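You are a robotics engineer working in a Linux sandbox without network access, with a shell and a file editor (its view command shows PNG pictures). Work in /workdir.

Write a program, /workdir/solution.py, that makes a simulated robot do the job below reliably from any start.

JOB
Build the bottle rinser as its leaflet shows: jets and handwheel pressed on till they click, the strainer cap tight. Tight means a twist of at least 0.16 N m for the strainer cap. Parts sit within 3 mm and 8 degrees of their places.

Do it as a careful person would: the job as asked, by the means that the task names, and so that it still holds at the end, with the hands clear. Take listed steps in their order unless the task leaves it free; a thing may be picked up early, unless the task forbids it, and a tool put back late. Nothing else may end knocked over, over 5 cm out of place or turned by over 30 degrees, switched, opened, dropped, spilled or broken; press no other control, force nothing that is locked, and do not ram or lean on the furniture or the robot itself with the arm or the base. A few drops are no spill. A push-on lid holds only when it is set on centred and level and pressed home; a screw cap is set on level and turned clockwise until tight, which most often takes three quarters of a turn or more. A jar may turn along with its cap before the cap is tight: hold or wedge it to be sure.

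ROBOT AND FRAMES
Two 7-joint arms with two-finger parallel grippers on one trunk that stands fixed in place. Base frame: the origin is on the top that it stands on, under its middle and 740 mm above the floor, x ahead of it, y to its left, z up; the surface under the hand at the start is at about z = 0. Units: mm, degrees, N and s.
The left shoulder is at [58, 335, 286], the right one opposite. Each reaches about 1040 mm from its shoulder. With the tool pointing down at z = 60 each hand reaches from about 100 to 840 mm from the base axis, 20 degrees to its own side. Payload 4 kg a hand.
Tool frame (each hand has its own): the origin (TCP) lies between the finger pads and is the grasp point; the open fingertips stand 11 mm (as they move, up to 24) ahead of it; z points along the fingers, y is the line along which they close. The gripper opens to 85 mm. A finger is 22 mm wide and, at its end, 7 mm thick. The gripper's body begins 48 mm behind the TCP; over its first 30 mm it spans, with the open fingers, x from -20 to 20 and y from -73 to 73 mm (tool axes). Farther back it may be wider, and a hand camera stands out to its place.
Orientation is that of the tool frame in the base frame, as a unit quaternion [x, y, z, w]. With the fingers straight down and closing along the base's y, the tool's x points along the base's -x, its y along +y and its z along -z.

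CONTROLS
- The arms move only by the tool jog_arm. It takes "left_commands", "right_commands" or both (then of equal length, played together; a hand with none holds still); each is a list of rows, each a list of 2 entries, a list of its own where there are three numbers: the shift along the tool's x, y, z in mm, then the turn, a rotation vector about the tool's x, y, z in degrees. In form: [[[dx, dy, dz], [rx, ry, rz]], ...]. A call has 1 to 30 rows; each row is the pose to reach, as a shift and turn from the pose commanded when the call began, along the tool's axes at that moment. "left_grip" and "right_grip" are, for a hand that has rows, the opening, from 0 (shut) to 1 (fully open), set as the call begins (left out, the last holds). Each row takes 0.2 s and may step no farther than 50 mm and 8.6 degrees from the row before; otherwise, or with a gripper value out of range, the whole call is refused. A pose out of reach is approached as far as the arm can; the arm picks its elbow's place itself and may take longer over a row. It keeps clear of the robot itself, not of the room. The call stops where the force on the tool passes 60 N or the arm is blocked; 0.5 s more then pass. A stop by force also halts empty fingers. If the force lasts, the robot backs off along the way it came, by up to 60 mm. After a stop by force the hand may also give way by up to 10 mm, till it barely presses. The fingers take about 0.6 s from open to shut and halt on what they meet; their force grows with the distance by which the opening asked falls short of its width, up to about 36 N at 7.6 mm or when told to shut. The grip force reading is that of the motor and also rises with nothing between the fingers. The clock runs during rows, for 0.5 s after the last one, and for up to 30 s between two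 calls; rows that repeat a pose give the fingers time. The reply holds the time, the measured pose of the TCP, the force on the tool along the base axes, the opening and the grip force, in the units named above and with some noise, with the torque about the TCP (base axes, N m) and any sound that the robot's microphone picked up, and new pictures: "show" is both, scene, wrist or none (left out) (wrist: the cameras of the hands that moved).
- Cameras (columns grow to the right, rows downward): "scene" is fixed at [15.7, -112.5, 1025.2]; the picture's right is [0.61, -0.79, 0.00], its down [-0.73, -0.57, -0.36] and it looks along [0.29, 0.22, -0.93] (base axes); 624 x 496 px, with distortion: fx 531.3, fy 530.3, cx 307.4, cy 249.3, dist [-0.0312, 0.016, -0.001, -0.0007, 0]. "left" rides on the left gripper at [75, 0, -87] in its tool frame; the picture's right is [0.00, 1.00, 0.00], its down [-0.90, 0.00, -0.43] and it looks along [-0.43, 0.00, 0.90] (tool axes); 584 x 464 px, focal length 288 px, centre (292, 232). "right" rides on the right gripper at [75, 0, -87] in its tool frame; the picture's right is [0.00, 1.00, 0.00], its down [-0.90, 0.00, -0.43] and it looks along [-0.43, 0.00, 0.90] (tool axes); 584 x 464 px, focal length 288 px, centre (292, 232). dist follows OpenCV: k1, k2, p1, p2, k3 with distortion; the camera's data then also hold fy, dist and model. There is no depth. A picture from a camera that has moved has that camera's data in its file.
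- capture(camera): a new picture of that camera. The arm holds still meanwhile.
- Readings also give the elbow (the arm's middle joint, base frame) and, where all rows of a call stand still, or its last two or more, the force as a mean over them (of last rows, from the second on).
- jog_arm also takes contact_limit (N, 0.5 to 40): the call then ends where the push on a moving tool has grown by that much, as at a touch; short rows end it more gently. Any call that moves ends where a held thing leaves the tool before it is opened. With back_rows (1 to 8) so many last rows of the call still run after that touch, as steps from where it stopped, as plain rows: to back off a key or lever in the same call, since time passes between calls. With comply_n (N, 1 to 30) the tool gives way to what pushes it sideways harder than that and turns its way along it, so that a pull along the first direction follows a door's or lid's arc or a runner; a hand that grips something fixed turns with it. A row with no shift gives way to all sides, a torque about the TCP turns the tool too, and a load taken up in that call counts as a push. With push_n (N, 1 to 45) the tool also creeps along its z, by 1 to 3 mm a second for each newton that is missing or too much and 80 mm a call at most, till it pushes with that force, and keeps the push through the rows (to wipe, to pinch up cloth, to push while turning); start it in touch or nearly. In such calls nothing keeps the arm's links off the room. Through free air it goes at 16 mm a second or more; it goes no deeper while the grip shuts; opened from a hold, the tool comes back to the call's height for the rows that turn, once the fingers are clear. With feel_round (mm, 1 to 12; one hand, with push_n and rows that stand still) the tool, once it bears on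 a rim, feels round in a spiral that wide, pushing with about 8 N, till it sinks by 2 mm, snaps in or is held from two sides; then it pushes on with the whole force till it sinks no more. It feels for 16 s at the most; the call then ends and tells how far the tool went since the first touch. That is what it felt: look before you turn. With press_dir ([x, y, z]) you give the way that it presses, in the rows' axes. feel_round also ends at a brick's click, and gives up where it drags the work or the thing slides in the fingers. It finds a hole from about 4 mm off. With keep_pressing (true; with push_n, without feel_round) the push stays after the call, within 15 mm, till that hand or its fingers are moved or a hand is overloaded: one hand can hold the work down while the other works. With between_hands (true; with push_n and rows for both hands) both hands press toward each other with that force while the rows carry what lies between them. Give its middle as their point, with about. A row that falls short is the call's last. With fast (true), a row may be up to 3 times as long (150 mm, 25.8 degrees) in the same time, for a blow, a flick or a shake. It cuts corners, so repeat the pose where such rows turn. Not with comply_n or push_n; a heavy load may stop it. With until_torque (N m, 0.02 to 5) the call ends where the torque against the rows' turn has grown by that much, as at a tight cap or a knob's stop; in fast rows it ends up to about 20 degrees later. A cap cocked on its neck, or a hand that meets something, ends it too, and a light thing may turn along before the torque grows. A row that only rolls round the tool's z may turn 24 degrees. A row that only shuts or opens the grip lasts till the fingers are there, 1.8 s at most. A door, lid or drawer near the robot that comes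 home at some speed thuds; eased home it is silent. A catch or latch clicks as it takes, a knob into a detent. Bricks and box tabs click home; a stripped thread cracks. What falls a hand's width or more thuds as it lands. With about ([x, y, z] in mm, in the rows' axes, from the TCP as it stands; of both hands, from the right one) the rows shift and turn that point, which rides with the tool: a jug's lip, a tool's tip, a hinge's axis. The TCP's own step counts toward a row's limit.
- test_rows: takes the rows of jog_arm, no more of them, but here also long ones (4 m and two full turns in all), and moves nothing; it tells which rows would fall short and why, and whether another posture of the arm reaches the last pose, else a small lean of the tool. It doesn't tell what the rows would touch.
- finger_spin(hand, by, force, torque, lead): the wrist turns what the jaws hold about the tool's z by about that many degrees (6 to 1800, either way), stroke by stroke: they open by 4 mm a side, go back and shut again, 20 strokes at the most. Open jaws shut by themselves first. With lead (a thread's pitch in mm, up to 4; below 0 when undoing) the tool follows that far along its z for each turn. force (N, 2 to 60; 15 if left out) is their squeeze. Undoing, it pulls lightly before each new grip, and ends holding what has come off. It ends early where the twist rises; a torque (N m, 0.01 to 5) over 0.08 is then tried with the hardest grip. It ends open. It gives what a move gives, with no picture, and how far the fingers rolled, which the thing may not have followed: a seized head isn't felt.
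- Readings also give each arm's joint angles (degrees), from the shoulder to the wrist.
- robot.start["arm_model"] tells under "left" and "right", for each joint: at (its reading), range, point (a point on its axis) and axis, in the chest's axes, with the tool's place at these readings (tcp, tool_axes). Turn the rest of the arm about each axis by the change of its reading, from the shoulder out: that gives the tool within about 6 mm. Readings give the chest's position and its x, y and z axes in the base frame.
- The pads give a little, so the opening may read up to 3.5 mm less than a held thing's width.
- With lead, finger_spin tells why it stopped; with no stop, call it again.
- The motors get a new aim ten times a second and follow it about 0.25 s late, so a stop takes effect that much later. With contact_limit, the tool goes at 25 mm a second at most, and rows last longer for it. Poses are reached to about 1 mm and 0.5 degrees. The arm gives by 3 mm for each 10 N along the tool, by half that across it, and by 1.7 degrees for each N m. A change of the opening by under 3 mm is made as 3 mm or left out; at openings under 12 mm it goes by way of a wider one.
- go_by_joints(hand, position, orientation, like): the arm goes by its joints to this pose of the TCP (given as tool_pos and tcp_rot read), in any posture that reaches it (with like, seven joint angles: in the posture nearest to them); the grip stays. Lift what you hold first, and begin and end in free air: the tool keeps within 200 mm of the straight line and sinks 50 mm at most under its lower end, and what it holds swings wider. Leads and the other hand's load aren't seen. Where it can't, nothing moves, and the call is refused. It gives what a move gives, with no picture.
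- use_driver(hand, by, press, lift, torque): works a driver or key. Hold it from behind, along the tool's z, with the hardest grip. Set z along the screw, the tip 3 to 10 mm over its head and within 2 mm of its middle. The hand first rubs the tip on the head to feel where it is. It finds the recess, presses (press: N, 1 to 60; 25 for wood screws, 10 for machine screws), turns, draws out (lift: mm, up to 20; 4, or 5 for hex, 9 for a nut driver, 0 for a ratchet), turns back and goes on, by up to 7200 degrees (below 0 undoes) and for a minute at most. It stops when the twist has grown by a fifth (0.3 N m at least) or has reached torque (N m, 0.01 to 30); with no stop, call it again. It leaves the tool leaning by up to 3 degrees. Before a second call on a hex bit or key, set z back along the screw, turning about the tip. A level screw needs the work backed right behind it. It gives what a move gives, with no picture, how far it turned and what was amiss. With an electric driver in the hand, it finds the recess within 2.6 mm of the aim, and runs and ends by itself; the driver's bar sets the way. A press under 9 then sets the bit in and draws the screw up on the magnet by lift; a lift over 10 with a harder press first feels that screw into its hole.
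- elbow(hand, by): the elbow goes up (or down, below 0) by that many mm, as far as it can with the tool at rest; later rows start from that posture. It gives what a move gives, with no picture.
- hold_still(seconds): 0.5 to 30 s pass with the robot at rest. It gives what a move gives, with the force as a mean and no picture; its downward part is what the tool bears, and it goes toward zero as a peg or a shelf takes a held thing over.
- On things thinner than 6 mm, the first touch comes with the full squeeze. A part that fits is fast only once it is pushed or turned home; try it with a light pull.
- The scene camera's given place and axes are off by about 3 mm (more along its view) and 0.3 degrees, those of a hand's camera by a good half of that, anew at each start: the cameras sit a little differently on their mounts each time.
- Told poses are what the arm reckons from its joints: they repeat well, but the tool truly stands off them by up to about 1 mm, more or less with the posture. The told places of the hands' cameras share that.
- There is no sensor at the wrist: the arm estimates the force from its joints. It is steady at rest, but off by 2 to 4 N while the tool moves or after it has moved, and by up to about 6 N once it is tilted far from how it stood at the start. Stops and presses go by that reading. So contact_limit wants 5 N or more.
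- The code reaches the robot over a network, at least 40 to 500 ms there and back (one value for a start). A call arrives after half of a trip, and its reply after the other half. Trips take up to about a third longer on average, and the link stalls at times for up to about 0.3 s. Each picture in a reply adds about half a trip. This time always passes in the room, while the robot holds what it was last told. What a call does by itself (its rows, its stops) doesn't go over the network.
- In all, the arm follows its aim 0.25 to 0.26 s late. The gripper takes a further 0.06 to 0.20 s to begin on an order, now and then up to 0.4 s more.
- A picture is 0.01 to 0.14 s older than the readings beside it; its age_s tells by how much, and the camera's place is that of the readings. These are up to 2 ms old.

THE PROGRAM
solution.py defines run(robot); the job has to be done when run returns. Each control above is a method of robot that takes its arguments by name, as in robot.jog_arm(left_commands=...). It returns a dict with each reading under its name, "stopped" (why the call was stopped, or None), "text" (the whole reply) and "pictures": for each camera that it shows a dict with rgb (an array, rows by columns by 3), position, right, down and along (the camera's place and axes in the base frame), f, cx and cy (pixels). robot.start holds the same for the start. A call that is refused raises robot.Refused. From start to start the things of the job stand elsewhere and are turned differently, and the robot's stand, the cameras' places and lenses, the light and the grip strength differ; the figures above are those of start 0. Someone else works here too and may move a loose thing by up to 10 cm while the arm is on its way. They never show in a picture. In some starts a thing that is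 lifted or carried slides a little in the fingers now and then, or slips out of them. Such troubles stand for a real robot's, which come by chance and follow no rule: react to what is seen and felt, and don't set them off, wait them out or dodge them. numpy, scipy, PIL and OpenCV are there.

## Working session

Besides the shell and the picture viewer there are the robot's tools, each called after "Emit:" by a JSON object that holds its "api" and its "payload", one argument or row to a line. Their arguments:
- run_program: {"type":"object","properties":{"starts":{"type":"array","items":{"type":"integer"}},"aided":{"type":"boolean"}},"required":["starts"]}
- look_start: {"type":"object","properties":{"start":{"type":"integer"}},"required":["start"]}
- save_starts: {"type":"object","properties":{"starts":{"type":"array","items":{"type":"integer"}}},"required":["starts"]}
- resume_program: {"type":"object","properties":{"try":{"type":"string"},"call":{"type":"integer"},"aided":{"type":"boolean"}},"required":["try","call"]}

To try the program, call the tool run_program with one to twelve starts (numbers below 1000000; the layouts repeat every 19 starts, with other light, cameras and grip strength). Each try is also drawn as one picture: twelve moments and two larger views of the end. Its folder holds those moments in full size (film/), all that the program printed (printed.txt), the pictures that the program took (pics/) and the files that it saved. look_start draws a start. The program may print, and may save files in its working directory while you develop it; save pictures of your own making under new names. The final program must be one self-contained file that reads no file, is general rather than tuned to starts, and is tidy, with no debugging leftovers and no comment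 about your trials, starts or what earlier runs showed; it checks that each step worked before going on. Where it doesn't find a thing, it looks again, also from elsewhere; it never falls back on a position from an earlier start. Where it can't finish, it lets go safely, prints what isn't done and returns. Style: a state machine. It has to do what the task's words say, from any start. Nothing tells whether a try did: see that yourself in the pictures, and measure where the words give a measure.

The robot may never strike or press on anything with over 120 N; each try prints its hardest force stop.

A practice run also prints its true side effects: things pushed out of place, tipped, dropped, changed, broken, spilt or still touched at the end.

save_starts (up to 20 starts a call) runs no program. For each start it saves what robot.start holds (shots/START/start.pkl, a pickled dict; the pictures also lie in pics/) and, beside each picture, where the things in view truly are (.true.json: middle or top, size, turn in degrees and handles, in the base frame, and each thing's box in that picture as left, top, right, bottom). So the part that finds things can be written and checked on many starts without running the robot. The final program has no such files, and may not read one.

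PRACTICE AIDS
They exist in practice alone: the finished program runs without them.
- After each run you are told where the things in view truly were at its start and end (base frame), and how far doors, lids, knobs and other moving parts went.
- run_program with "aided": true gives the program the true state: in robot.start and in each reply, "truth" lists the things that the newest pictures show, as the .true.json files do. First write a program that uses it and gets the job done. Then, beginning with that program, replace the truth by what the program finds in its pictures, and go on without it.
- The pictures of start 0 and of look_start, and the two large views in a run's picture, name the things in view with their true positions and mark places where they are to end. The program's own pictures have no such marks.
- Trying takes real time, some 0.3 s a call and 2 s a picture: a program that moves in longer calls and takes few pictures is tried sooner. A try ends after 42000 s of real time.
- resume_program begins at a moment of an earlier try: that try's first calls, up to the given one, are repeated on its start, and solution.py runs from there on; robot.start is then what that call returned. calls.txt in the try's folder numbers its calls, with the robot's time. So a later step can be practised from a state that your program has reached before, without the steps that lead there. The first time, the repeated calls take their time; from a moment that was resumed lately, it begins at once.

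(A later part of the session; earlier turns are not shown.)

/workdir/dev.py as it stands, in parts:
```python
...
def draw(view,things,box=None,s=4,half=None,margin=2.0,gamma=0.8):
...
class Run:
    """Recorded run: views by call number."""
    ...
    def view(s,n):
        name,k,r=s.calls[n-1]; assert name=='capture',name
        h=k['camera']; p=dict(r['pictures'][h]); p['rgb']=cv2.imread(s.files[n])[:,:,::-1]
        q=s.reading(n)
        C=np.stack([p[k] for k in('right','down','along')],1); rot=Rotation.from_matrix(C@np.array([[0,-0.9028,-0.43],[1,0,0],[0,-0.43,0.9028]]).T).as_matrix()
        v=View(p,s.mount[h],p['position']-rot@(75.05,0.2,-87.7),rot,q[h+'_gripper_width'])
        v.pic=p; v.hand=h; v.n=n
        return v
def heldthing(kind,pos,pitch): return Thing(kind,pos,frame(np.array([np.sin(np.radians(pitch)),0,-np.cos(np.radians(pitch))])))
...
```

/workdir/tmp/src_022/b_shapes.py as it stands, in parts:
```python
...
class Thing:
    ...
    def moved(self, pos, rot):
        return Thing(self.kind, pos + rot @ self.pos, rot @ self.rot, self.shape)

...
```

View /workdir/runs/022_start13/film.png

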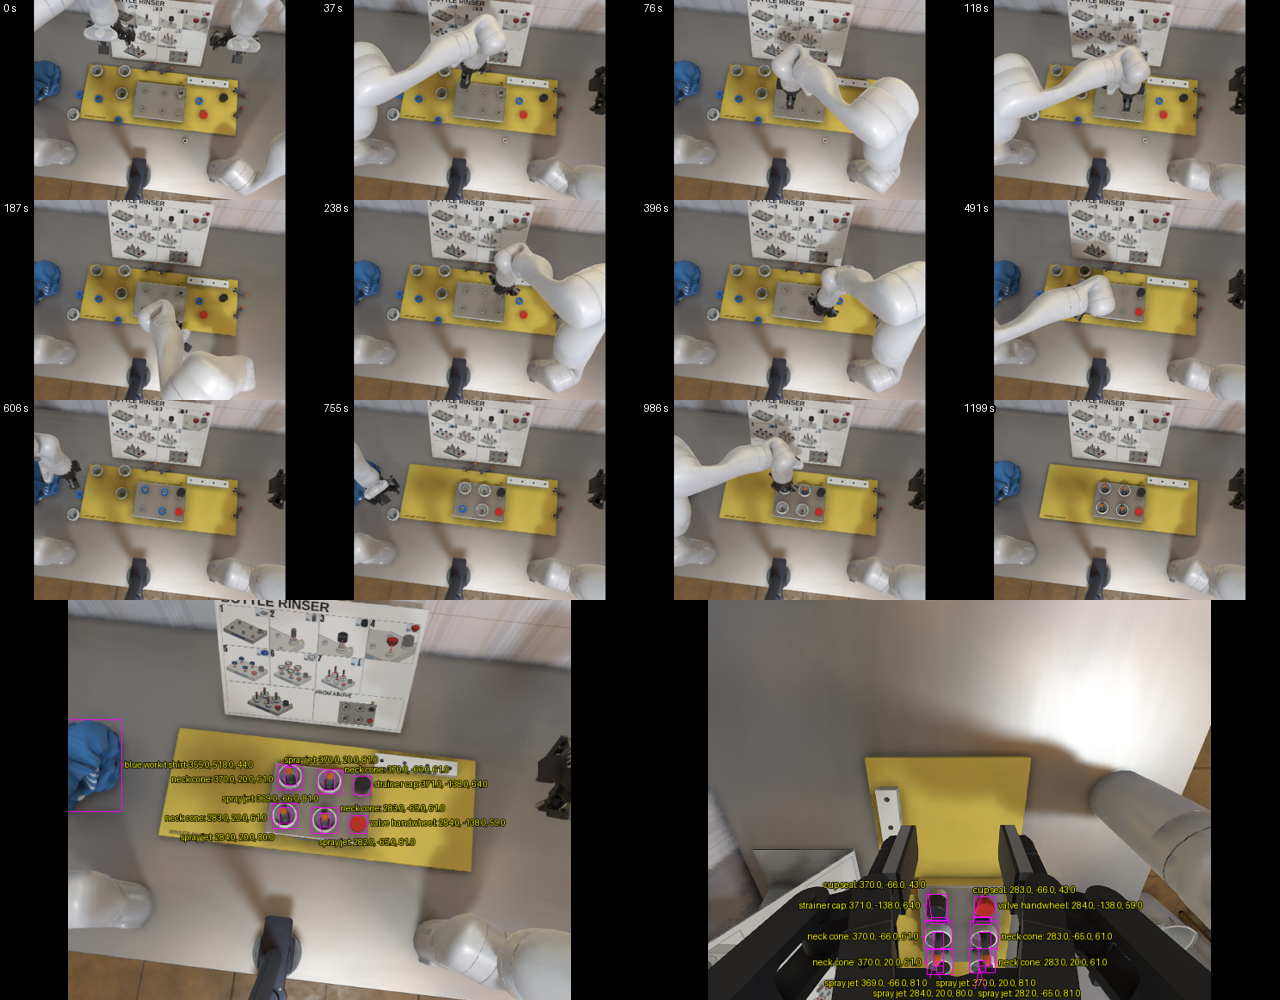

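Emit:
{"api": "run_program", "payload": {
  "starts": [1902,1914,1915,1918,1900],
  "aided": true
}}

```text
start 1902: the program ran to its end; ended at 1269 s after 621 calls; force stops 0; side effects: none; picture: runs/023_start1902/film.png
truly, at the start (base frame, mm): cup seal middle [207.0, 289.0, 12.0], turned 40.0 degrees; neck cone middle [278.0, 299.0, 26.0], turned 76.0 degrees; cup seal middle [362.0, 340.0, 17.0], turned -4.0 degrees; neck cone middle [345.0, 173.0, 26.0], turned -90.0 degrees; cup seal middle [219.0, 363.0, 11.0], turned 175.0 degrees; neck cone middle [472.0, 309.0, 26.0], turned -169.0 degrees; cup seal middle [382.0, -171.0, 17.0], turned 21.0 degrees; neck cone middle [430.0, 173.0, 26.0], turned -90.0 degrees; mesh strainer middle [250.0, -267.0, 29.0], turned 41.0 degrees; spray jet middle [508.0, -104.0, 10.0], turned -13.0 degrees; spray jet middle [508.0, -191.0, 10.0], turned -111.0 degrees; spray jet middle [362.0, -310.0, 22.0], turned 141.0 degrees; spray jet middle [377.0, -357.0, 17.0], turned -56.0 degrees; strainer cap middle [437.0, -330.0, 26.0], turned -136.0 degrees; valve handwheel middle [276.0, -346.0, 23.0], turned 111.0 degrees; rinser base middle [338.0, 0.0, 36.0], turned -90.0 degrees
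truly, at the end (base frame, mm): cup seal middle [284.0, -16.0, 43.0], turned 104.0 degrees; neck cone middle [284.0, 70.0, 61.0], turned 37.0 degrees; neck cone middle [370.0, 70.0, 61.0], turned -8.0 degrees; neck cone middle [284.0, -16.0, 61.0], turned -93.0 degrees; neck cone middle [370.0, -16.0, 61.0], turned -115.0 degrees; spray jet middle [369.0, -16.0, 81.0], turned -37.0 degrees; spray jet middle [284.0, 70.0, 81.0], turned -14.0 degrees; spray jet middle [283.0, -16.0, 80.0], turned -148.0 degrees; spray jet middle [370.0, 70.0, 80.0], turned 144.0 degrees; strainer cap middle [372.0, -88.0, 64.0], turned -74.0 degrees; valve handwheel middle [285.0, -88.0, 59.0], turned -101.0 degrees; blue work t-shirt middle [355.0, 568.0, 44.0], its own corners (two of the hem, then the upper outer ends) [[449.0, 577.0, 5.0], [344.0, 548.0, 2.0], [435.0, 697.0, 12.0], [424.0, 508.0, 1.0]], the middle of its top edge [244.0, 600.0, 5.0], 12% lying open
the rinser is built
calls 621 t 1268.7 real 2110 cpu 88 {'survey': 1, 'choose': 18, 'inspect': 17, 'pick': 16, 'carry': 19, 'insert': 15, 'engage': 7, 'leave': 15, 'examine': 20, 'secure': 5, 'set_down': 1, 'offer': 4, 'take': 4, 'finish': 1}

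start 1914: the program ran to its end; ended at 1374 s after 583 calls; force stops 0; side effects: none; picture: runs/023_start1914/film.png
truly, at the start (base frame, mm): cup seal middle [176.0, 358.0, 17.0], turned 36.0 degrees; neck cone middle [355.0, 304.0, 26.0], turned -71.0 degrees; cup seal middle [79.0, 188.0, 5.0], turned 165.0 degrees; neck cone middle [275.0, 250.0, 26.0], turned -5.0 degrees; cup seal middle [132.0, 272.0, 5.0], turned -173.0 degrees; neck cone middle [374.0, 386.0, 26.0], turned 109.0 degrees; cup seal middle [307.0, -112.0, 17.0], turned -90.0 degrees; neck cone middle [395.0, 203.0, 26.0], turned 177.0 degrees; mesh strainer middle [243.0, -242.0, 29.0], turned -24.0 degrees; spray jet middle [437.0, 33.0, 16.0], turned 55.0 degrees; spray jet middle [395.0, -132.0, 57.0], turned -90.0 degrees; spray jet middle [395.0, -184.0, 57.0], turned -90.0 degrees; spray jet middle [342.0, -277.0, 22.0], turned 136.0 degrees; strainer cap middle [317.0, -208.0, 26.0], turned 2.0 degrees; valve handwheel middle [210.0, -169.0, 23.0], turned -179.0 degrees; rinser leaflet middle [570.0, -37.0, 133.0], turned -91.0 degrees
truly, at the end (base frame, mm): cup seal middle [321.0, 34.0, 43.0], turned -154.0 degrees; neck cone middle [235.0, 35.0, 61.0], turned -121.0 degrees; cup seal middle [234.0, 34.0, 43.0], turned -165.0 degrees; neck cone middle [321.0, 35.0, 61.0], turned -42.0 degrees; cup seal middle [235.0, 120.0, 43.0], turned -153.0 degrees; neck cone middle [321.0, 120.0, 61.0], turned 10.0 degrees; cup seal middle [320.0, 121.0, 43.0], turned 10.0 degrees; neck cone middle [234.0, 120.0, 61.0], turned 96.0 degrees; spray jet middle [234.0, 34.0, 81.0], turned 76.0 degrees; spray jet middle [320.0, 120.0, 81.0], turned 15.0 degrees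; spray jet middle [234.0, 120.0, 81.0], turned -10.0 degrees; spray jet middle [320.0, 35.0, 81.0], turned 166.0 degrees; strainer cap middle [322.0, -38.0, 64.0], turned 98.0 degrees; valve handwheel middle [235.0, -38.0, 59.0], turned -87.0 degrees; blue work t-shirt middle [305.0, 618.0, 44.0], its own corners (two of the hem, then the upper outer ends) [[399.0, 627.0, 5.0], [294.0, 598.0, 2.0], [385.0, 747.0, 12.0], [374.0, 558.0, 1.0]], the middle of its top edge [194.0, 650.0, 5.0], 12% lying open
pick: the handwheel isn't where it was
the rinser is built
calls 583 t 1374.2 real 2283 cpu 88 {'survey': 1, 'choose': 18, 'inspect': 17, 'pick': 16, 'carry': 17, 'insert': 15, 'engage': 7, 'leave': 15, 'examine': 20, 'secure': 5, 'recover': 1, 'offer': 2, 'take': 2, 'finish': 1}

start 1915: the program ran to its end; ended at 1485 s after 722 calls; force stops 0; side effects: none; picture: runs/023_start1915/film.png
truly, at the start (base frame, mm): cup seal middle [141.0, 243.0, 5.0], turned -8.0 degrees; neck cone middle [247.0, 204.0, 26.0], turned -90.0 degrees; cup seal middle [289.0, 403.0, 5.0], turned 3.0 degrees; neck cone middle [345.0, 173.0, 26.0], turned -90.0 degrees; cup seal middle [232.0, 368.0, 5.0], turned 110.0 degrees; neck cone middle [491.0, 292.0, 21.0], turned 90.0 degrees; cup seal middle [340.0, -157.0, 17.0], turned 1.0 degrees; neck cone middle [447.0, 180.0, 26.0], turned -100.0 degrees; mesh strainer middle [186.0, -144.0, 17.0], turned -20.0 degrees; spray jet middle [505.0, 112.0, 10.0], turned 25.0 degrees; spray jet middle [457.0, -68.0, 19.0], turned 83.0 degrees; spray jet middle [326.0, -336.0, 22.0], turned 121.0 degrees; spray jet middle [411.0, -262.0, 22.0], turned 144.0 degrees; strainer cap middle [445.0, -337.0, 26.0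], turned 21.0 degrees; valve handwheel middle [269.0, -181.0, 23.0], turned -167.0 degrees; rinser leaflet middle [618.0, 0.0, 133.0], turned -88.0 degrees
truly, at the end (base frame, mm): cup seal middle [284.0, -15.0, 43.0], turned 113.0 degrees; neck cone middle [370.0, 70.0, 61.0], turned 121.0 degrees; neck cone middle [285.0, -16.0, 61.0], turned -116.0 degrees; neck cone middle [284.0, 70.0, 61.0], turned -28.0 degrees; neck cone middle [371.0, -16.0, 61.0], turned -169.0 degrees; spray jet middle [370.0, -16.0, 81.0], turned -36.0 degrees; spray jet middle [284.0, 70.0, 81.0], turned 164.0 degrees; spray jet middle [370.0, 70.0, 81.0], turned 162.0 degrees; spray jet middle [284.0, -17.0, 81.0], turned 116.0 degrees; strainer cap middle [372.0, -88.0, 64.0], turned -88.0 degrees; valve handwheel middle [285.0, -88.0, 59.0], turned -58.0 degrees; blue work t-shirt middle [355.0, 568.0, 44.0], its own corners (two of the hem, then the upper outer ends) [[449.0, 577.0, 5.0], [344.0, 548.0, 2.0], [435.0, 697.0, 12.0], [424.0, 508.0, 1.0]], the middle of its top edge [244.0, 600.0, 5.0], 12% lying open
pick: the seal isn't in the fingers
pick: the seal isn't in the fingers
pick: the seal isn't in the fingers
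pick: the fingers didn't close on the jet alone
the rinser is built
calls 722 t 1485.2 real 2299 cpu 120 {'survey': 1, 'choose': 24, 'inspect': 20, 'pick': 19, 'carry': 19, 'insert': 15, 'engage': 7, 'leave': 15, 'examine': 22, 'secure': 7, 'recover': 4, 'search': 3, 'offer': 4, 'take': 4, 'finish': 1}

start 1918: the program ran to its end; ended at 937 s after 345 calls; force stops 0; side effects: none; picture: runs/023_start1918/film.png
truly, at the start (base frame, mm): cup seal middle [258.0, 355.0, 14.0], turned -64.0 degrees; neck cone middle [245.0, 202.0, 26.0], turned 144.0 degrees; neck cone middle [330.0, 158.0, 26.0], turned -78.0 degrees; cup seal middle [390.0, 328.0, 17.0], turned -150.0 degrees; neck cone middle [475.0, 321.0, 26.0], turned -68.0 degrees; cup seal middle [381.0, -163.0, 17.0], turned -157.0 degrees; neck cone middle [446.0, 195.0, 26.0], turned -86.0 degrees; spray jet middle [503.0, 94.0, 10.0], turned -5.0 degrees; spray jet middle [501.0, -159.0, 10.0], turned -7.0 degrees; spray jet middle [324.0, -306.0, 22.0], turned -102.0 degrees; spray jet middle [384.0, -267.0, 22.0], turned 143.0 degrees; strainer cap middle [432.0, -377.0, 18.0], turned 8.0 degrees; rinser leaflet middle [616.0, -28.0, 133.0], turned -91.0 degrees; rinser base middle [338.0, 0.0, 36.0], turned -90.0 degrees; yellow parts board middle [347.0, 0.0, 14.0], turned -90.0 degrees; blue work t-shirt middle [355.0, 567.0, 44.0], its own corners (two of the hem, then the upper outer ends) [[450.0, 577.0, 5.0], [345.0, 548.0, 2.0], [435.0, 697.0, 12.0], [425.0, 508.0, 1.0]], the middle of its top edge [244.0, 600.0, 5.0], 12% lying open
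truly, at the end (base frame, mm): cup seal middle [258.0, 355.0, 14.0], turned -64.0 degrees; neck cone middle [245.0, 202.0, 26.0], turned 144.0 degrees; neck cone middle [330.0, 158.0, 26.0], turned -78.0 degrees; cup seal middle [390.0, 328.0, 17.0], turned -150.0 degrees; neck cone middle [475.0, 321.0, 26.0], turned -68.0 degrees; cup seal middle [381.0, -164.0, 17.0], turned -158.0 degrees; neck cone middle [446.0, 195.0, 26.0], turned -86.0 degrees; mesh strainer middle [420.0, -135.0, 20.0], turned -180.0 degrees; spray jet middle [503.0, 94.0, 10.0], turned -5.0 degrees; spray jet middle [501.0, -159.0, 10.0], turned -7.0 degrees; spray jet middle [310.0, -304.0, 22.0], turned 176.0 degrees; spray jet middle [392.0, -255.0, 22.0], turned 61.0 degrees; strainer cap middle [432.0, -377.0, 18.0], turned 8.0 degrees; valve handwheel middle [187.0, -168.0, 11.0], turned -155.0 degrees; blue work t-shirt middle [355.0, 567.0, 44.0], its own corners (two of the hem, then the upper outer ends) [[450.0, 577.0, 5.0], [345.0, 548.0, 2.0], [435.0, 697.0, 12.0], [425.0, 508.0, 1.0]], the middle of its top edge [244.0, 600.0, 5.0], 12% lying open
pick: no grasp for the strainer
pick: no grasp for the strainer
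pick: no grasp for the strainer
pick: the fingers didn't close on the strainer alone
pick: the strainer isn't in the fingers
pick: the fingers didn't close on the strainer alone
pick: no grasp for the strainer
pick: no grasp for the strainer
pick: the strainer isn't in the fingers
pick: the strainer isn't in the fingers
pick: the fingers didn't close on the strainer alone
pick: the fingers didn't close on the strainer alone
pick: no grasp for the strainer
pick: the strainer isn't in the fingers
pick: the strainer isn't where it was
pick: the strainer isn't where it was
pick: the fingers didn't close on the strainer alone
not fitted: strainer, cap, handwheel, seal, seal, seal, seal, cone, cone, cone, cone, jet, jet, jet, jet
calls 345 t 936.4 real 1117 cpu 182 {'survey': 1, 'choose': 27, 'inspect': 20, 'pick': 19, 'carry': 2, 'insert': 2, 'engage': 2, 'leave': 2, 'examine': 2, 'search': 6, 'recover': 17, 'finish': 1}

start 1900: the program ran to its end; ended at 625 s after 267 calls; force stops 0; side effects: none; picture: runs/023_start1900/film.png
truly, at the start (base frame, mm): cup seal middle [249.0, 340.0, 17.0], turned 168.0 degrees; neck cone middle [199.0, 167.0, 20.0], turned -79.0 degrees; cup seal middle [332.0, 367.0, 5.0], turned -138.0 degrees; neck cone middle [345.0, 173.0, 26.0], turned -90.0 degrees; cup seal middle [142.0, 293.0, 5.0], turned 113.0 degrees; neck cone middle [439.0, 308.0, 26.0], turned 118.0 degrees; cup seal middle [357.0, -162.0, 17.0], turned -90.0 degrees; neck cone middle [439.0, 185.0, 26.0], turned -19.0 degrees; mesh strainer middle [299.0, -308.0, 29.0], turned 37.0 degrees; spray jet middle [514.0, 30.0, 10.0], turned -159.0 degrees; spray jet middle [445.0, -182.0, 57.0], turned -90.0 degrees; spray jet middle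 [395.0, -311.0, 22.0], turned -128.0 degrees; spray jet middle [342.0, -307.0, 22.0], turned 46.0 degrees; strainer cap middle [398.0, -231.0, 26.0], turned -105.0 degrees; valve handwheel middle [236.0, -160.0, 23.0], turned -74.0 degrees; rinser leaflet middle [631.0, 13.0, 133.0], turned -90.0 degrees
truly, at the end (base frame, mm): cup seal middle [249.0, 340.0, 17.0], turned 168.0 degrees; neck cone middle [199.0, 167.0, 20.0], turned -79.0 degrees; cup seal middle [332.0, 367.0, 5.0], turned -138.0 degrees; neck cone middle [345.0, 173.0, 26.0], turned -90.0 degrees; cup seal middle [142.0, 293.0, 5.0], turned 113.0 degrees; neck cone middle [439.0, 308.0, 26.0], turned 118.0 degrees; cup seal middle [357.0, -162.0, 17.0], turned -90.0 degrees; neck cone middle [439.0, 185.0, 26.0], turned -19.0 degrees; spray jet middle [514.0, 30.0, 10.0], turned -159.0 degrees; spray jet middle [445.0, -182.0, 57.0], turned -90.0 degrees; spray jet middle [383.0, -303.0, 22.0], turned 149.0 degrees; spray jet middle [335.0, -300.0, 22.0], turned 129.0 degrees; strainer cap middle [372.0, -88.0, 64.0], turned -163.0 degrees; valve handwheel middle [266.0, -40.0, 49.0], turned 30.0 degrees; blue work t-shirt middle [355.0, 568.0, 44.0], its own corners (two of the hem, then the upper outer ends) [[449.0, 577.0, 5.0], [344.0, 548.0, 2.0], [435.0, 697.0, 12.0], [424.0, 508.0, 1.0]], the middle of its top edge [244.0, 600.0, 5.0], 12% lying open
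pick: no grasp for the handwheel
pick: no grasp for the handwheel
pick: no grasp for the handwheel
pick: no grasp for the handwheel
pick: no grasp for the handwheel
pick: no grasp for the handwheel
pick: no grasp for the handwheel
pick: no grasp for the handwheel
pick: no grasp for the handwheel
pick: no grasp for the handwheel
pick: no grasp for the handwheel
pick: no grasp for the handwheel
pick: no grasp for the handwheel
pick: no grasp for the handwheel
pick: no grasp for the handwheel
pick: no grasp for the handwheel
pick: no grasp for the handwheel
pick: no grasp for the handwheel
pick: no grasp for the handwheel
not fitted: handwheel, seal, seal, seal, seal, cone, cone, cone, cone, jet, jet, jet, jet
calls 267 t 624.9 real 890 cpu 86 {'survey': 1, 'choose': 24, 'inspect': 22, 'pick': 22, 'carry': 4, 'insert': 4, 'engage': 3, 'leave': 3, 'examine': 4, 'secure': 1, 'search': 1, 'recover': 19, 'finish': 1}
```

```bash
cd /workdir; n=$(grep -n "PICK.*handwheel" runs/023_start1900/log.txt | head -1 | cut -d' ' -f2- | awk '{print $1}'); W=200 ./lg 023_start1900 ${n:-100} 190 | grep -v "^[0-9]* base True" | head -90
```

```text
121 update {} 0.1s
121 PICK right handwheel [-42.9 -87.7]
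121 part [ 236.5 -158.7 23. ] 0.73 err [ 0.5 1.3 -0. ] tilt 0/0 setbacks 0 | grasp ('0.9', 'seat', 53.6, 'lean 9', '[-2.8 0. 32.5]') 1.5s
122 jog r {grip0.63} [223.1, -101.1, 109.0] F [-0.5, 0.6, 0.7] w 54.5 
125 jog r {cl10} [237.5, -157.5, 52.1] F [-0.7, 0.0, 0.8] w 54.5 
126 jog r {cl8} [239.0, -156.8, 44.8] F [0.0, 0.1, 1.2] w 54.5 
127 jog r {grip0.33} [238.9, -156.8, 44.9] F [0.0, 0.1, 1.4] w 36.0 
128 jog r {cl20} [239.3, -157.1, 56.3] F [-1.9, -0.6, -0.4] w 36.0 
129 jog r [239.5, -157.1, 89.2] F [-1.1, 0.4, -0.2] w 36.0 
130 held [-2.4 -0.1 33.1] pitch 10.2 d [-0. -0.1 -0. ] 0.0 score 0.46 err [0.8 1. 0. ] tilt 0/0 0.0s
130 CARRY right handwheel [-42.9 -87.7]
131 INSERT right handwheel [-42.9 -87.7]
132 held [-11.9 -0.2 30. ] pitch 42.1 d [-9.5 -0.1 -3.1] 31.9 score 0.70 err [-3.5 3.2 -0.4] tilt 32/0 0.3s
132 CARRY right handwheel [-42.9 -87.7]
133 INSERT right handwheel [-42.9 -87.7]
134 held [-11.6 -0.2 30.2] pitch 42.1 d [0.3 0. 0.3] 0.0 score 0.75 err [-1.2 3.3 -2.2] tilt 0/32 0.0s
135 jog r {cl10} [277.6, -77.1, 100.9] F [0.2, 0.2, 2.4] w 36.0 
136 held [-11.7 -0.2 30.2] pitch 42.1 d [-0.1 0. -0.1] 0.0 score 0.72 err [-1.9 3.3 -2.3] tilt 0/32 0.0s
137 jog r {cl10} [276.8, -77.8, 92.6] F [1.0, -0.7, 2.0] w 36.0 
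138 jog r {cl7} [276.6, -77.3, 89.0] F [0.0, -0.3, 2.6] w 36.0 ['row 6: touch
138 ENGAGE right handwheel [-42.9 -87.7]
139 jog r {'push_n': 15, 'feel_round': 4} [274.0, -71.7, 80.5] F [1.1, -0.7, 2.3] w 36.0 ['went: [-2.7, 5.7, -8.4]', 'row 8: sank
140 jog r [274.0, -71.6, 80.5] F [1.2, -1.1, 2.4] w 36.0 
141 jog r {cl7} [274.8, -72.1, 81.3] F [-0.1, 0.8, 1.8] w 36.0 ['row 4: touch
142 jog r {'push_n': 30} [274.0, -70.8, 74.7] F [0.6, 2.8, 24.6] w 35.6 
143 jog r [274.2, -70.8, 74.7] F [0.5, 3.0, 4.7] w 35.6 
144 jog r {'push_n': 38} [273.7, -70.5, 62.8] F [4.1, 6.3, 36.6] w 35.1 
145 jog r [273.7, -70.6, 62.9] F [1.2, 1.6, 5.0] w 35.1 
145 LEAVE right handwheel [-42.9 -87.7]
146 jog r {grip0.52} [273.8, -70.8, 62.8] F [0.4, -1.0, 1.8] w 44.8 
147 jog r [273.5, -71.8, 105.6] F [0.4, -0.1, 1.5] w 44.8 
147 EXAMINE right handwheel [-42.9 -87.7]
151 seated [-0.3 1.5 0.3] tilt 4.8 score 0.00 err [ 17.3 -46. 10.7] tilt 5/180 0.1s
151 CHOOSE right handwheel [-42.9 -87.7]
151 SEARCH right handwheel [-42.9 -87.7]
159 update {} 0.7s ('jet', [446, -181, 58], 0.8) ('jet', [514, 30, 11], 0.48) ('seal', [249, 339, 16], 0.95) ('seal', [333, 366, 5], 0.94) ('seal', [143, 292, 4], 0.93) ('seal', [357, -161, 17], 0.96)
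159 CHOOSE right handwheel [-42.9 -87.7]
159 INSPECT right handwheel [-42.9 -87.7]
163 update {} 0.1s
163 PICK right handwheel [-42.9 -87.7]
163 part [265.9 -39.9 49.5] 0.69 err [-0.1 0.1 0.5] tilt 178/180 setbacks 0 | grasp None 0.1s
163 !! TROUBLE no grasp for the handwheel
163 RECOVER right handwheel [-42.9 -87.7]
164 jog r [209.2, -21.0, 155.0] F [-0.7, 0.5, 0.5] w 44.8 
164 CHOOSE right handwheel [-42.9 -87.7]
164 INSPECT right handwheel [-42.9 -87.7]
168 update {} 0.1s
168 PICK right handwheel [-42.9 -87.7]
168 part [265.8 -39.9 49.1] 0.69 err [-0.2 0.1 0.1] tilt 178/180 setbacks 1 | grasp None 0.1s
168 !! TROUBLE no grasp for the handwheel
168 RECOVER right handwheel [-42.9 -87.7]
169 jog r [278.5, 18.7, 156.4] F [-0.8, 0.6, 0.6] w 44.8 
169 CHOOSE right handwheel [-42.9 -87.7]
170 INSPECT left handwheel [-42.9 -87.7]
174 update {} 0.1s
174 PICK left handwheel [-42.9 -87.7]
174 part [265.9 -42. 48. ] 0.65 err [-0.1 -2. -1. ] tilt 176/180 setbacks 2 | grasp None 0.1s
174 !! TROUBLE no grasp for the handwheel
174 RECOVER left handwheel [-42.9 -87.7]
175 jog l [225.9, -60.5, 164.4] F [-0.5, 0.3, -1.0] w 85.3 
175 CHOOSE left handwheel [-42.9 -87.7]
176 INSPECT right handwheel [-42.9 -87.7]
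180 update {} 0.1s
180 PICK right handwheel [-42.9 -87.7]
180 part [265.7 -39.8 50. ] 0.66 err [-0.3 0.2 1. ] tilt 179/180 setbacks 3 | grasp None 0.1s
180 !! TROUBLE no grasp for the handwheel
180 RECOVER right handwheel [-42.9 -87.7]
181 jog r [225.7, 2.6, 154.1] F [-0.7, 0.1, 1.3] w 44.8 
181 CHOOSE right handwheel [-42.9 -87.7]
181 INSPECT right handwheel [-42.9 -87.7]
185 update {} 0.1s
185 PICK right handwheel [-42.9 -87.7]
185 part [265.8 -39.6 49.5] 0.66 err [-0.2 0.4 0.5] tilt 177/180 setbacks 4 | grasp None 0.1s
185 !! TROUBLE no grasp for the handwheel
185 RECOVER right handwheel [-42.9 -87.7]
186 jog r [305.7, 4.8, 156.8] F [-1.2, 0.4, 1.3] w 44.8 
186 CHOOSE right handwheel [-42.9 -87.7]
187 INSPECT left handwheel [-42.9 -87.7]
```

```bash
cd /workdir && grep -n "def held_pose" -A45 src/*.py | cut -d- -f3- | cut -c1-140; sed -n 1,100p dev.py | grep -n "def \|class " ; sed -n 140,165p src/b_shapes.py
```

```text
src/d_world.py:458:def held_pose(held, view, others, give):
    """Fits a held part (tool frame) to a picture; it may have slid and swung between the pads.

    One picture tells little of depth, so slides are taken to go downward. Of a squat part it tells little of a swing.
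    give is how far the part may be expected to have been pushed up between the pads.
    """
    pos, rot = view.tool_pos, view.tool_rot
    down = unit(-rot[2] * (1, 0, 1))
    ways = np.stack([np.cross((0.0, 1.0, 0.0), down), (0.0, 1.0, 0.0), down], 1)
    pads = np.array([0.0, 0.0, finger_reach(SPECS[held.kind].width) - 8.0])
    squat = held.kind in ("cap", "handwheel", "seal")

    def fitted(guess, depth, swing):
        slack = (2.0, 0.5, depth, 0.7, swing, 0.7)
        return judge(fit(guess, [view], slack, (5, 4, 3, 2, 2, 1.5), rot @ ways, others, 1.0), [view], others, 1, HUES)

    def sought(swings):
        guesses = [held.moved(pads - spin @ pads + ways @ (aside, 0, drop), spin).moved(pos, rot)
                   for spin in turn((0.0, 1.0, 0.0), swings) for drop in range(-6, 13, 3) for aside in (0, -2.5, 2.5)]
        guesses.sort(key=lambda guess: -agreement(guess, view, others, 1.0, HUES)[0])
        return max((fitted(guess, 1.0, 0.3 if len(swings) == 1 else 3.0) for guess in guesses[:4]), key=by_score)

    def ends(part):
        return view.project(part.at([(0, 0, 0), (0, 0, part.shape.height)]))

    best = fitted(held.moved(pos, rot), 0.15 + give, 0.2 if squat else 2.0)
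    for swings, gain in ((np.zeros(1), 1.2), (np.arange(-30.0, 31.0, 6.0), 1.6 if squat else 1.2)):
        if best.score < 0.8 * max(held.score, SURE[held.kind]):
            other = sought(swings)
            if other.score > max(gain * best.score, 0.3) and np.abs(ends(other) - ends(best)).max() > 2.5:
                best = other
    found = best.seen_from(pos, rot) if best.score > 0.15 else held.shifted(0.0)
    found.score = best.score
    return found


def seated_pose(home, rise, views, others):
    """Fits a part that was left on its seat, up to rise over its home and maybe askew."""

    def judged(part):
        return judge(part, views, others, hues=HUES)

    options = [home.shifted(level * UP) for level in np.arange(0.0, rise + 3.0, 3.0)]
    for way in heading(np.arange(0.0, 360.0, 45.0)):
        if home.kind == "jet":
            options += [Thing("jet", home.pos + 3.5 * UP, frame(unit(UP + lean * way))) for lean in (0.07, 0.15)]
6:def load(f):
12:def draw(view,things,box=None,s=4,half=None,margin=2.0,gamma=0.8):
23:def ringfit(pairs,kind,place,r,z,shape,reach=1.5,free=(1,1,1,1)):
42:def calib(V,T):
48:class Run:
50:    def __init__(s,name):
61:    def reading(s,n):
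66:    def truth(s,n): return s.calls[n-1][2].get('truth',[])
67:    def view(s,n):
75:def heldthing(kind,pos,pitch): return Thing(kind,pos,frame(np.array([np.sin(np.radians(pitch)),0,-np.cos(np.radians(pitch))])))
76:class Stop(Exception): pass
77:class Replay:
78:    class Refused(Exception): pass
79:    def __init__(s,run,until=10**9): s.run=run; s.start=run.start; s.n=0; s.until=until
80:    def __getattr__(s,name):
81:        def call(**k):
91:def replay(name,until):
96:def topview(J,views=(),s=1):

SHAPES = {
    "strainer": Lathe([(5.6, 0, 1, "pale"), (9, 0, 1, ""), (9, 3.7, 0.5, ""), (8.6, 3.7, 0, "dim"), (8.6, 30.3, 0, ""),
                       (9, 30.3, 0.5, ""), (9, 34, 1, "pale"), (5.6, 34, 1, "dim")]),
    "cap": Lathe([(13.5, 0, 1, ""), (17.2, 0, 1, "dark"), (17.2, 26, 0.7, ""), (15.3, 28, 0.4, "plain"), (0, 28, 0, ""),
                  (0, 24, 0, "dark"), (13.5, 24, 0, "dark")]),
    "handwheel": Lathe([(3.5, 0, 0.3, "red"), (9.5, 0, 0.6, "red"), (9.5, 10, 0, "red"), (17.3, 10, 1, "red"),
                        (17.3, 22, 1, "red"), (0, 22, 0, ""), (0, 11, 0, ""), (3.5, 11, 0, "")]),
    "seal": Lathe([(10.4, 0, 0, "blue"), (16.2, 0, 0, ""), (16.7, 0.4, 1, "blue"), (17, 8.5, 1, ""), (16.4, 9, 0, "blue"),
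                   (10.4, 9, 0, ""), (9.3, 8.1, 0.5, "blue"), (9.4, 1.5, 0.4, "")]),
    "cone": Lathe([(9.2, 0, 0.3, "white"), (17.3, 0, 0.7, "white"), (26, 12.5, 0.2, "white"), (26, 28, 1, "white"),
                   (23, 28, 1, ""), (23, 14, 0, ""), (15.5, 5, 0, ""), (9.2, 5, 0.7, "")]),
    "jet": Lathe([(0, 0, 0, ""), (3.6, 0, 0.3, ""), (3.6, 11, 0, "grey"), (12, 11, 1, "grey"), (12, 14, 0.7, "grey"),
                  (9.5, 15.5, 0, "grey"), (6.5, 15.5, 0, "grey"), (6.5, 67, 1, "orange"), (6.9, 74.5, 0, "orange"),
                  (2.6, 80, 0.7, ""), (0, 80, 0, "")]),
    "base": base_shape(),
    "board": Wire(rectangle(130, 350), 10.0),
    "leaflet": Wire([(0, -210, 2), (188, -210, 262), (188, 210, 262), (0, 210, 2)], 8.0),
}


class Thing:
    """A shape at a pose."""

    def __init__(self, kind, pos, rot, shape=None):
        self.kind, self.shape = kind, shape or SHAPES[kind]
```

```bash
cd /workdir && W=170 ./lg 023_start1918 30 150 | grep -v "^[0-9]* base True\|CHOOSE\|RECOVER\|INSPECT\|update {} [0-9.]*s$" | head -70
```

```text
39 calibrated 5 [-1. -0.7 -0.2] [0.37, 0.43, 0.38] [327.2 0.1 38.8]
51 calibrated 5 [-1.9 -1.6 -2. ] [-0.19, 0.46, 0.08] [328.2 -0.2 37.4]
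51 update {} 19.1s ('jet', [323, -305, 21], 0.59) ('jet', [384, -267, 20], 0.53) ('jet', [505, 95, 9], 0.52) ('jet', [499, -157, 14], 0.48) ('seal', [103, 246, 4], 0.92) 
56 PICK right strainer [ 44.9 -87.7]
56 part [ 240.3 -202.1 29.1] 0.71 err [0.3 0.9 0.1] tilt 0/0 setbacks 0 | grasp ('0.9', 'seat', 35.6, 'lean 19', '[-8.2 0. 46.2]') 4.1s
57 jog r {grip0.42} [199.7, -156.5, 114.9] F [-0.1, -0.1, 0.0] w 35.6 
60 jog r {cl10} [243.9, -195.0, 66.1] F [-1.4, -0.7, 1.3] w 35.6 
61 jog r {cl8} [245.0, -194.7, 57.9] F [-1.8, 0.7, 1.1] w 35.6 
62 jog r {grip0.16} [245.1, -194.5, 58.2] F [-2.7, 0.4, 2.8] w 16.8 
63 jog r {cl20} [244.8, -194.8, 69.9] F [-1.6, -0.4, -0.3] w 16.8 
64 jog r [244.9, -194.8, 102.2] F [-1.2, 0.7, -0.1] w 16.8 
65 held [-7.7 -0.6 46.5] pitch 21.5 d [-0.2 -0.6 -0.1] 1.8 score 0.83 err [ 1. 0.8 -0.2] tilt 2/0 0.0s
65 CARRY right strainer [ 44.9 -87.7]
67 INSERT right strainer [ 44.9 -87.7]
68 held [-8. -0.5 46.4] pitch 21.9 d [-0.3 0.1 -0.1] 0.5 score 0.72 err [-0.5 1.8 -0.1] tilt 0/1 0.0s
69 jog r {cl10} [362.2, -83.2, 117.9] F [-0.4, -0.7, 0.4] w 16.8 
70 held [-6.6 -0.5 46.9] pitch 19.3 d [ 1.3 -0. 0.5] 2.6 score 0.74 err [-0. 1. 0.1] tilt 2/2 0.0s
71 jog r {cl10} [363.8, -81.9, 111.5] F [0.0, 0.0, 0.8] w 16.8 
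72 jog r {cl7} [363.8, -82.4, 106.1] F [-0.6, -1.4, -0.9] w 16.4 ['row 7: touch
72 ENGAGE right strainer [ 44.9 -87.7]
73 jog r {'push_n': 9, 'feel_round': 4} [365.7, -84.5, 93.4] F [-1.0, 0.1, 0.4] w 16.4 ['went: [1.7, -2.2, -12.5]', 'row 8: sank
74 jog r [365.9, -84.3, 93.4] F [-0.7, 0.2, -0.2] w 16.4 
74 LEAVE right strainer [ 44.9 -87.7]
75 jog r {grip0.31} [365.9, -84.3, 93.4] F [-0.8, -0.1, -0.3] w 26.7 
76 jog r [365.6, -84.6, 121.6] F [-0.5, 0.3, -0.5] w 26.7 
76 EXAMINE right strainer [ 44.9 -87.7]
80 seated [-1. 1.3 16.3] tilt 1.9 score 0.41 err [-2. 2.7 7.8] tilt 2/6 0.1s
80 SEARCH right strainer [ 44.9 -87.7]
88 update {} 10.5s ('jet', [506, 94, 9], 0.5) ('jet', [500, -159, 12], 0.5) ('seal', [103, 246, 4], 0.92) ('seal', [391, 328, 17], 0.92) ('seal', [380, -162, 17], 0.96) (
92 PICK right strainer [ 44.9 -87.7]
92 part [378.4 -86.1 67.4] 0.67 err [5.4 2.9 2.4] tilt 16/6 setbacks 0 | grasp ('0.6', 'seat', 35.6, 'lean 6', '[-4.2 0. 46.5]') 0.7s
93 jog r {grip0.42} [361.4, -27.9, 152.9] F [-2.1, -0.3, -0.6] w 36.0 
96 jog r {cl10} [374.6, -88.5, 104.8] F [-0.5, 0.6, 0.1] w 36.0 
97 jog r {cl8} [373.7, -90.0, 97.3] F [-0.6, -0.7, 1.2] w 36.0 
98 jog r {grip0.16} [373.1, -88.7, 97.3] F [-3.2, 1.7, 2.1] w 18.1 
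99 jog r {cl9} [373.0, -89.0, 109.1] F [-3.4, 1.7, -2.5] w 18.1 
100 jog r [374.4, -90.1, 129.4] F [-1.5, -0.3, -1.9] w 18.1 
101 held [-18.9 0.1 40.9] pitch 39.3 d [-14.6 0.1 -6.1] 29.5 score 0.49 err [7.3 6.6 6.1] tilt 45/3 0.3s
101 CARRY right strainer [ 44.9 -87.7]
103 INSERT right strainer [ 44.9 -87.7]
104 held [-19.4 -0.5 40.5] pitch 38.7 d [-0.5 -0.6 -0.4] 0.8 score 0.42 err [-8. 9.8 -2.1] tilt 0/47 0.2s
105 jog r {cl10} [362.8, -82.1, 116.1] F [-0.6, -0.6, 1.6] w 18.1 
106 held [-19.5 -0.8 40.4] pitch 38.6 d [-0. -0.2 -0. ] 0.2 score 0.48 err [-7.8 9.5 -2.3] tilt 1/47 0.2s
107 jog r {cl10} [363.7, -81.3, 108.6] F [-0.2, -1.0, 0.7] w 18.1 
108 jog r {cl7} [363.9, -81.3, 88.9] F [0.3, -0.8, 1.5] w 16.4 
108 ENGAGE right strainer [ 44.9 -87.7]
108 LEAVE right strainer [ 44.9 -87.7]
109 jog r {grip0.31} [363.9, -81.3, 88.8] F [-1.5, -1.5, 0.2] w 26.7 
110 jog r [363.6, -81.5, 120.2] F [-1.5, -0.1, -2.1] w 26.7 
110 EXAMINE right strainer [ 44.9 -87.7]
114 seated [-0.6 -1.1 19.1] tilt 17.1 score 0.50 err [-45.3 50. 54.3] tilt 17/90 0.1s
114 SEARCH right strainer [ 44.9 -87.7]
122 update {} 6.1s ('jet', [505, 94, 10], 0.5) ('jet', [500, -159, 12], 0.5) ('seal', [103, 246, 4], 0.92) ('seal', [391, 328, 17], 0.92) ('seal', [380, -163, 17], 0.96) 
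126 PICK right strainer [ 44.9 -87.7]
126 part [ 418. -132.6 18.5] 0.60 err [-2. 1.4 -1.5] tilt 89/90 setbacks 0 | grasp None 0.7s
126 !! TROUBLE no grasp for the strainer
127 jog r [359.4, -130.3, 128.0] F [-1.4, -0.7, -1.1] w 26.7 
131 PICK right strainer [ 44.9 -87.7]
131 part [ 419.5 -132.4 21. ] 0.62 err [-0.5 1.6 1. ] tilt 89/90 setbacks 1 | grasp None 0.7s
131 !! TROUBLE no grasp for the strainer
132 jog r [414.8, -73.3, 125.2] F [-0.2, 1.0, -1.6] w 26.7 
137 PICK left strainer [ 44.9 -87.7]
137 part [ 420.9 -133.1 20. ] 0.62 err [ 0.9 0.9 -0. ] tilt 89/90 setbacks 2 | grasp None 0.6s
137 !! TROUBLE no grasp for the strainer
138 jog l [459.3, -152.9, 136.4] F [0.3, -1.0, 0.4] w 85.3 
143 PICK right strainer [ 44.9 -87.7]
143 part [ 419.4 -133.7 27.2] 0.63 err [-0.6 0.3 7.2] tilt 86/90 setbacks 3 | grasp ('37.3', 'seat', 27.6, 'lean 28', '[-16.7 0. 37.6]') 1.0s
144 jog r {grip0.32} [461.0, -88.8, 106.7] F [-3.1, -0.1, -0.2] w 26.7 
148 jog r {cl10} [414.9, -147.6, 59.8] F [-0.9, 0.1, -1.8] w 26.7 
149 jog r {cl8} [416.5, -148.2, 52.8] F [-1.4, -0.3, -1.2] w 26.7 
```

```bash
cd /workdir && sed -n 12,22p dev.py; sed -n 48,75p dev.py; cat > tmp/v1.py <<'EOF'
from dev import *
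import cv2
ims=[]
R=Run('023_start1900')
for n,hs in ((130,[((-2.4,-.1,33.1),10.2)]),(132,[((-2.4,-.1,33.1),10.2)]),(132,[((-11.9,-.2,30),42.1)])):
    v=R.view(n); th=[heldthing('handwheel',np.array(p),a).moved(v.tool_pos,v.tool_rot) for p,a in hs]
    ims.append(cv2.resize(draw(v,th,half=55,s=4),(420,420)))
R=Run('023_start1918')
for n,hs in ((65,[((-7.7,-.6,46.5),21.5)]),(101,[((-4.3,0,47),10)]),(101,[((-18.9,.1,40.9),39.3)])):
    v=R.view(n); th=[heldthing('strainer',np.array(p),a).moved(v.tool_pos,v.tool_rot) for p,a in hs]
    ims.append(cv2.resize(draw(v,th,half=55,s=4),(420,420)))
cv2.imwrite('tmp/o.png',np.vstack([np.hstack(ims[:3]),np.hstack(ims[3:])]))
EOF
python3 - < tmp/v1.py
```

```text
def draw(view,things,box=None,s=4,half=None,margin=2.0,gamma=0.8):
    im=(255*(bgr(view.pic)/255.)**gamma).astype(np.uint8)
    if half:
        c=view.project(things[0].centre); box=(int(c[0])-half,int(c[1])-half,int(c[0])+half,int(c[1])+half)
    if box is None: box=(0,0,im.shape[1],im.shape[0])
    M=np.array([[s,0,-box[0]*s+(s-1)/2],[0,s,-box[1]*s+(s-1)/2]],float)
    im=cv2.warpAffine(im,M,((box[2]-box[0])*s,(box[3]-box[1])*s),flags=cv2.INTER_CUBIC)
    for t in things:
        for u in view.trace(t,margin=margin)[1]:
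            p=M@np.r_[u,1]; cv2.circle(im,(int(p[0]*8),int(p[1]*8)),8 if s>1 else 4,(255,0,255) if t.kind!='handwheel' else (0,255,0),-1,cv2.LINE_AA,3)
    return im
class Run:
    """Recorded run: views by call number."""
    def __init__(s,name):
        s.dir=sorted(glob.glob(f'/workdir/runs/{name}*'))[0] if not os.path.isdir(name) else name
        s.start,s.calls=pickle.load(open(s.dir+'/calls.pkl','rb'))
        s.mount={h:np.zeros(6) for h in HANDS}
        files=sorted([f for f in glob.glob(s.dir+'/pics/*.png') if not os.path.basename(f).startswith('000_')],key=lambda f:int(os.path.basename(f).split('_')[0]))
        s.files=dict(zip([i+1 for i,c in enumerate(s.calls) if c[0]=='capture'],files))
        for l in open(s.dir+'/log.txt'):
            m=re.search(r'^ *(\d+).*calibrated \d+ \[(.*?)\] \[(.*?)\]',l)
            if m:
                h=s.calls[int(m[1])-1][1]['camera']
                s.mount[h][:]=np.r_[np.array(m[2].replace(',',' ').split(),float),np.radians(np.array(m[3].split(','),float))]
    def reading(s,n):
        for i in range(n-1,-1,-1):
            r=s.calls[i][2]
            if isinstance(r,dict) and 'left_tool_pos' in r: return r
        return s.start
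    def truth(s,n): return s.calls[n-1][2].get('truth',[])
    def view(s,n):
        name,k,r=s.calls[n-1]; assert name=='capture',name
        h=k['camera']; p=dict(r['pictures'][h]); p['rgb']=cv2.imread(s.files[n])[:,:,::-1]
        q=s.reading(n)
        C=np.stack([p[k] for k in('right','down','along')],1); rot=Rotation.from_matrix(C@np.array([[0,-0.9028,-0.43],[1,0,0],[0,-0.43,0.9028]]).T).as_matrix()
        v=View(p,s.mount[h],p['position']-rot@(75.05,0.2,-87.7),rot,q[h+'_gripper_width'])
        v.pic=p; v.hand=h; v.n=n
        return v
def heldthing(kind,pos,pitch): return Thing(kind,pos,frame(np.array([np.sin(np.radians(pitch)),0,-np.cos(np.radians(pitch))])))
```

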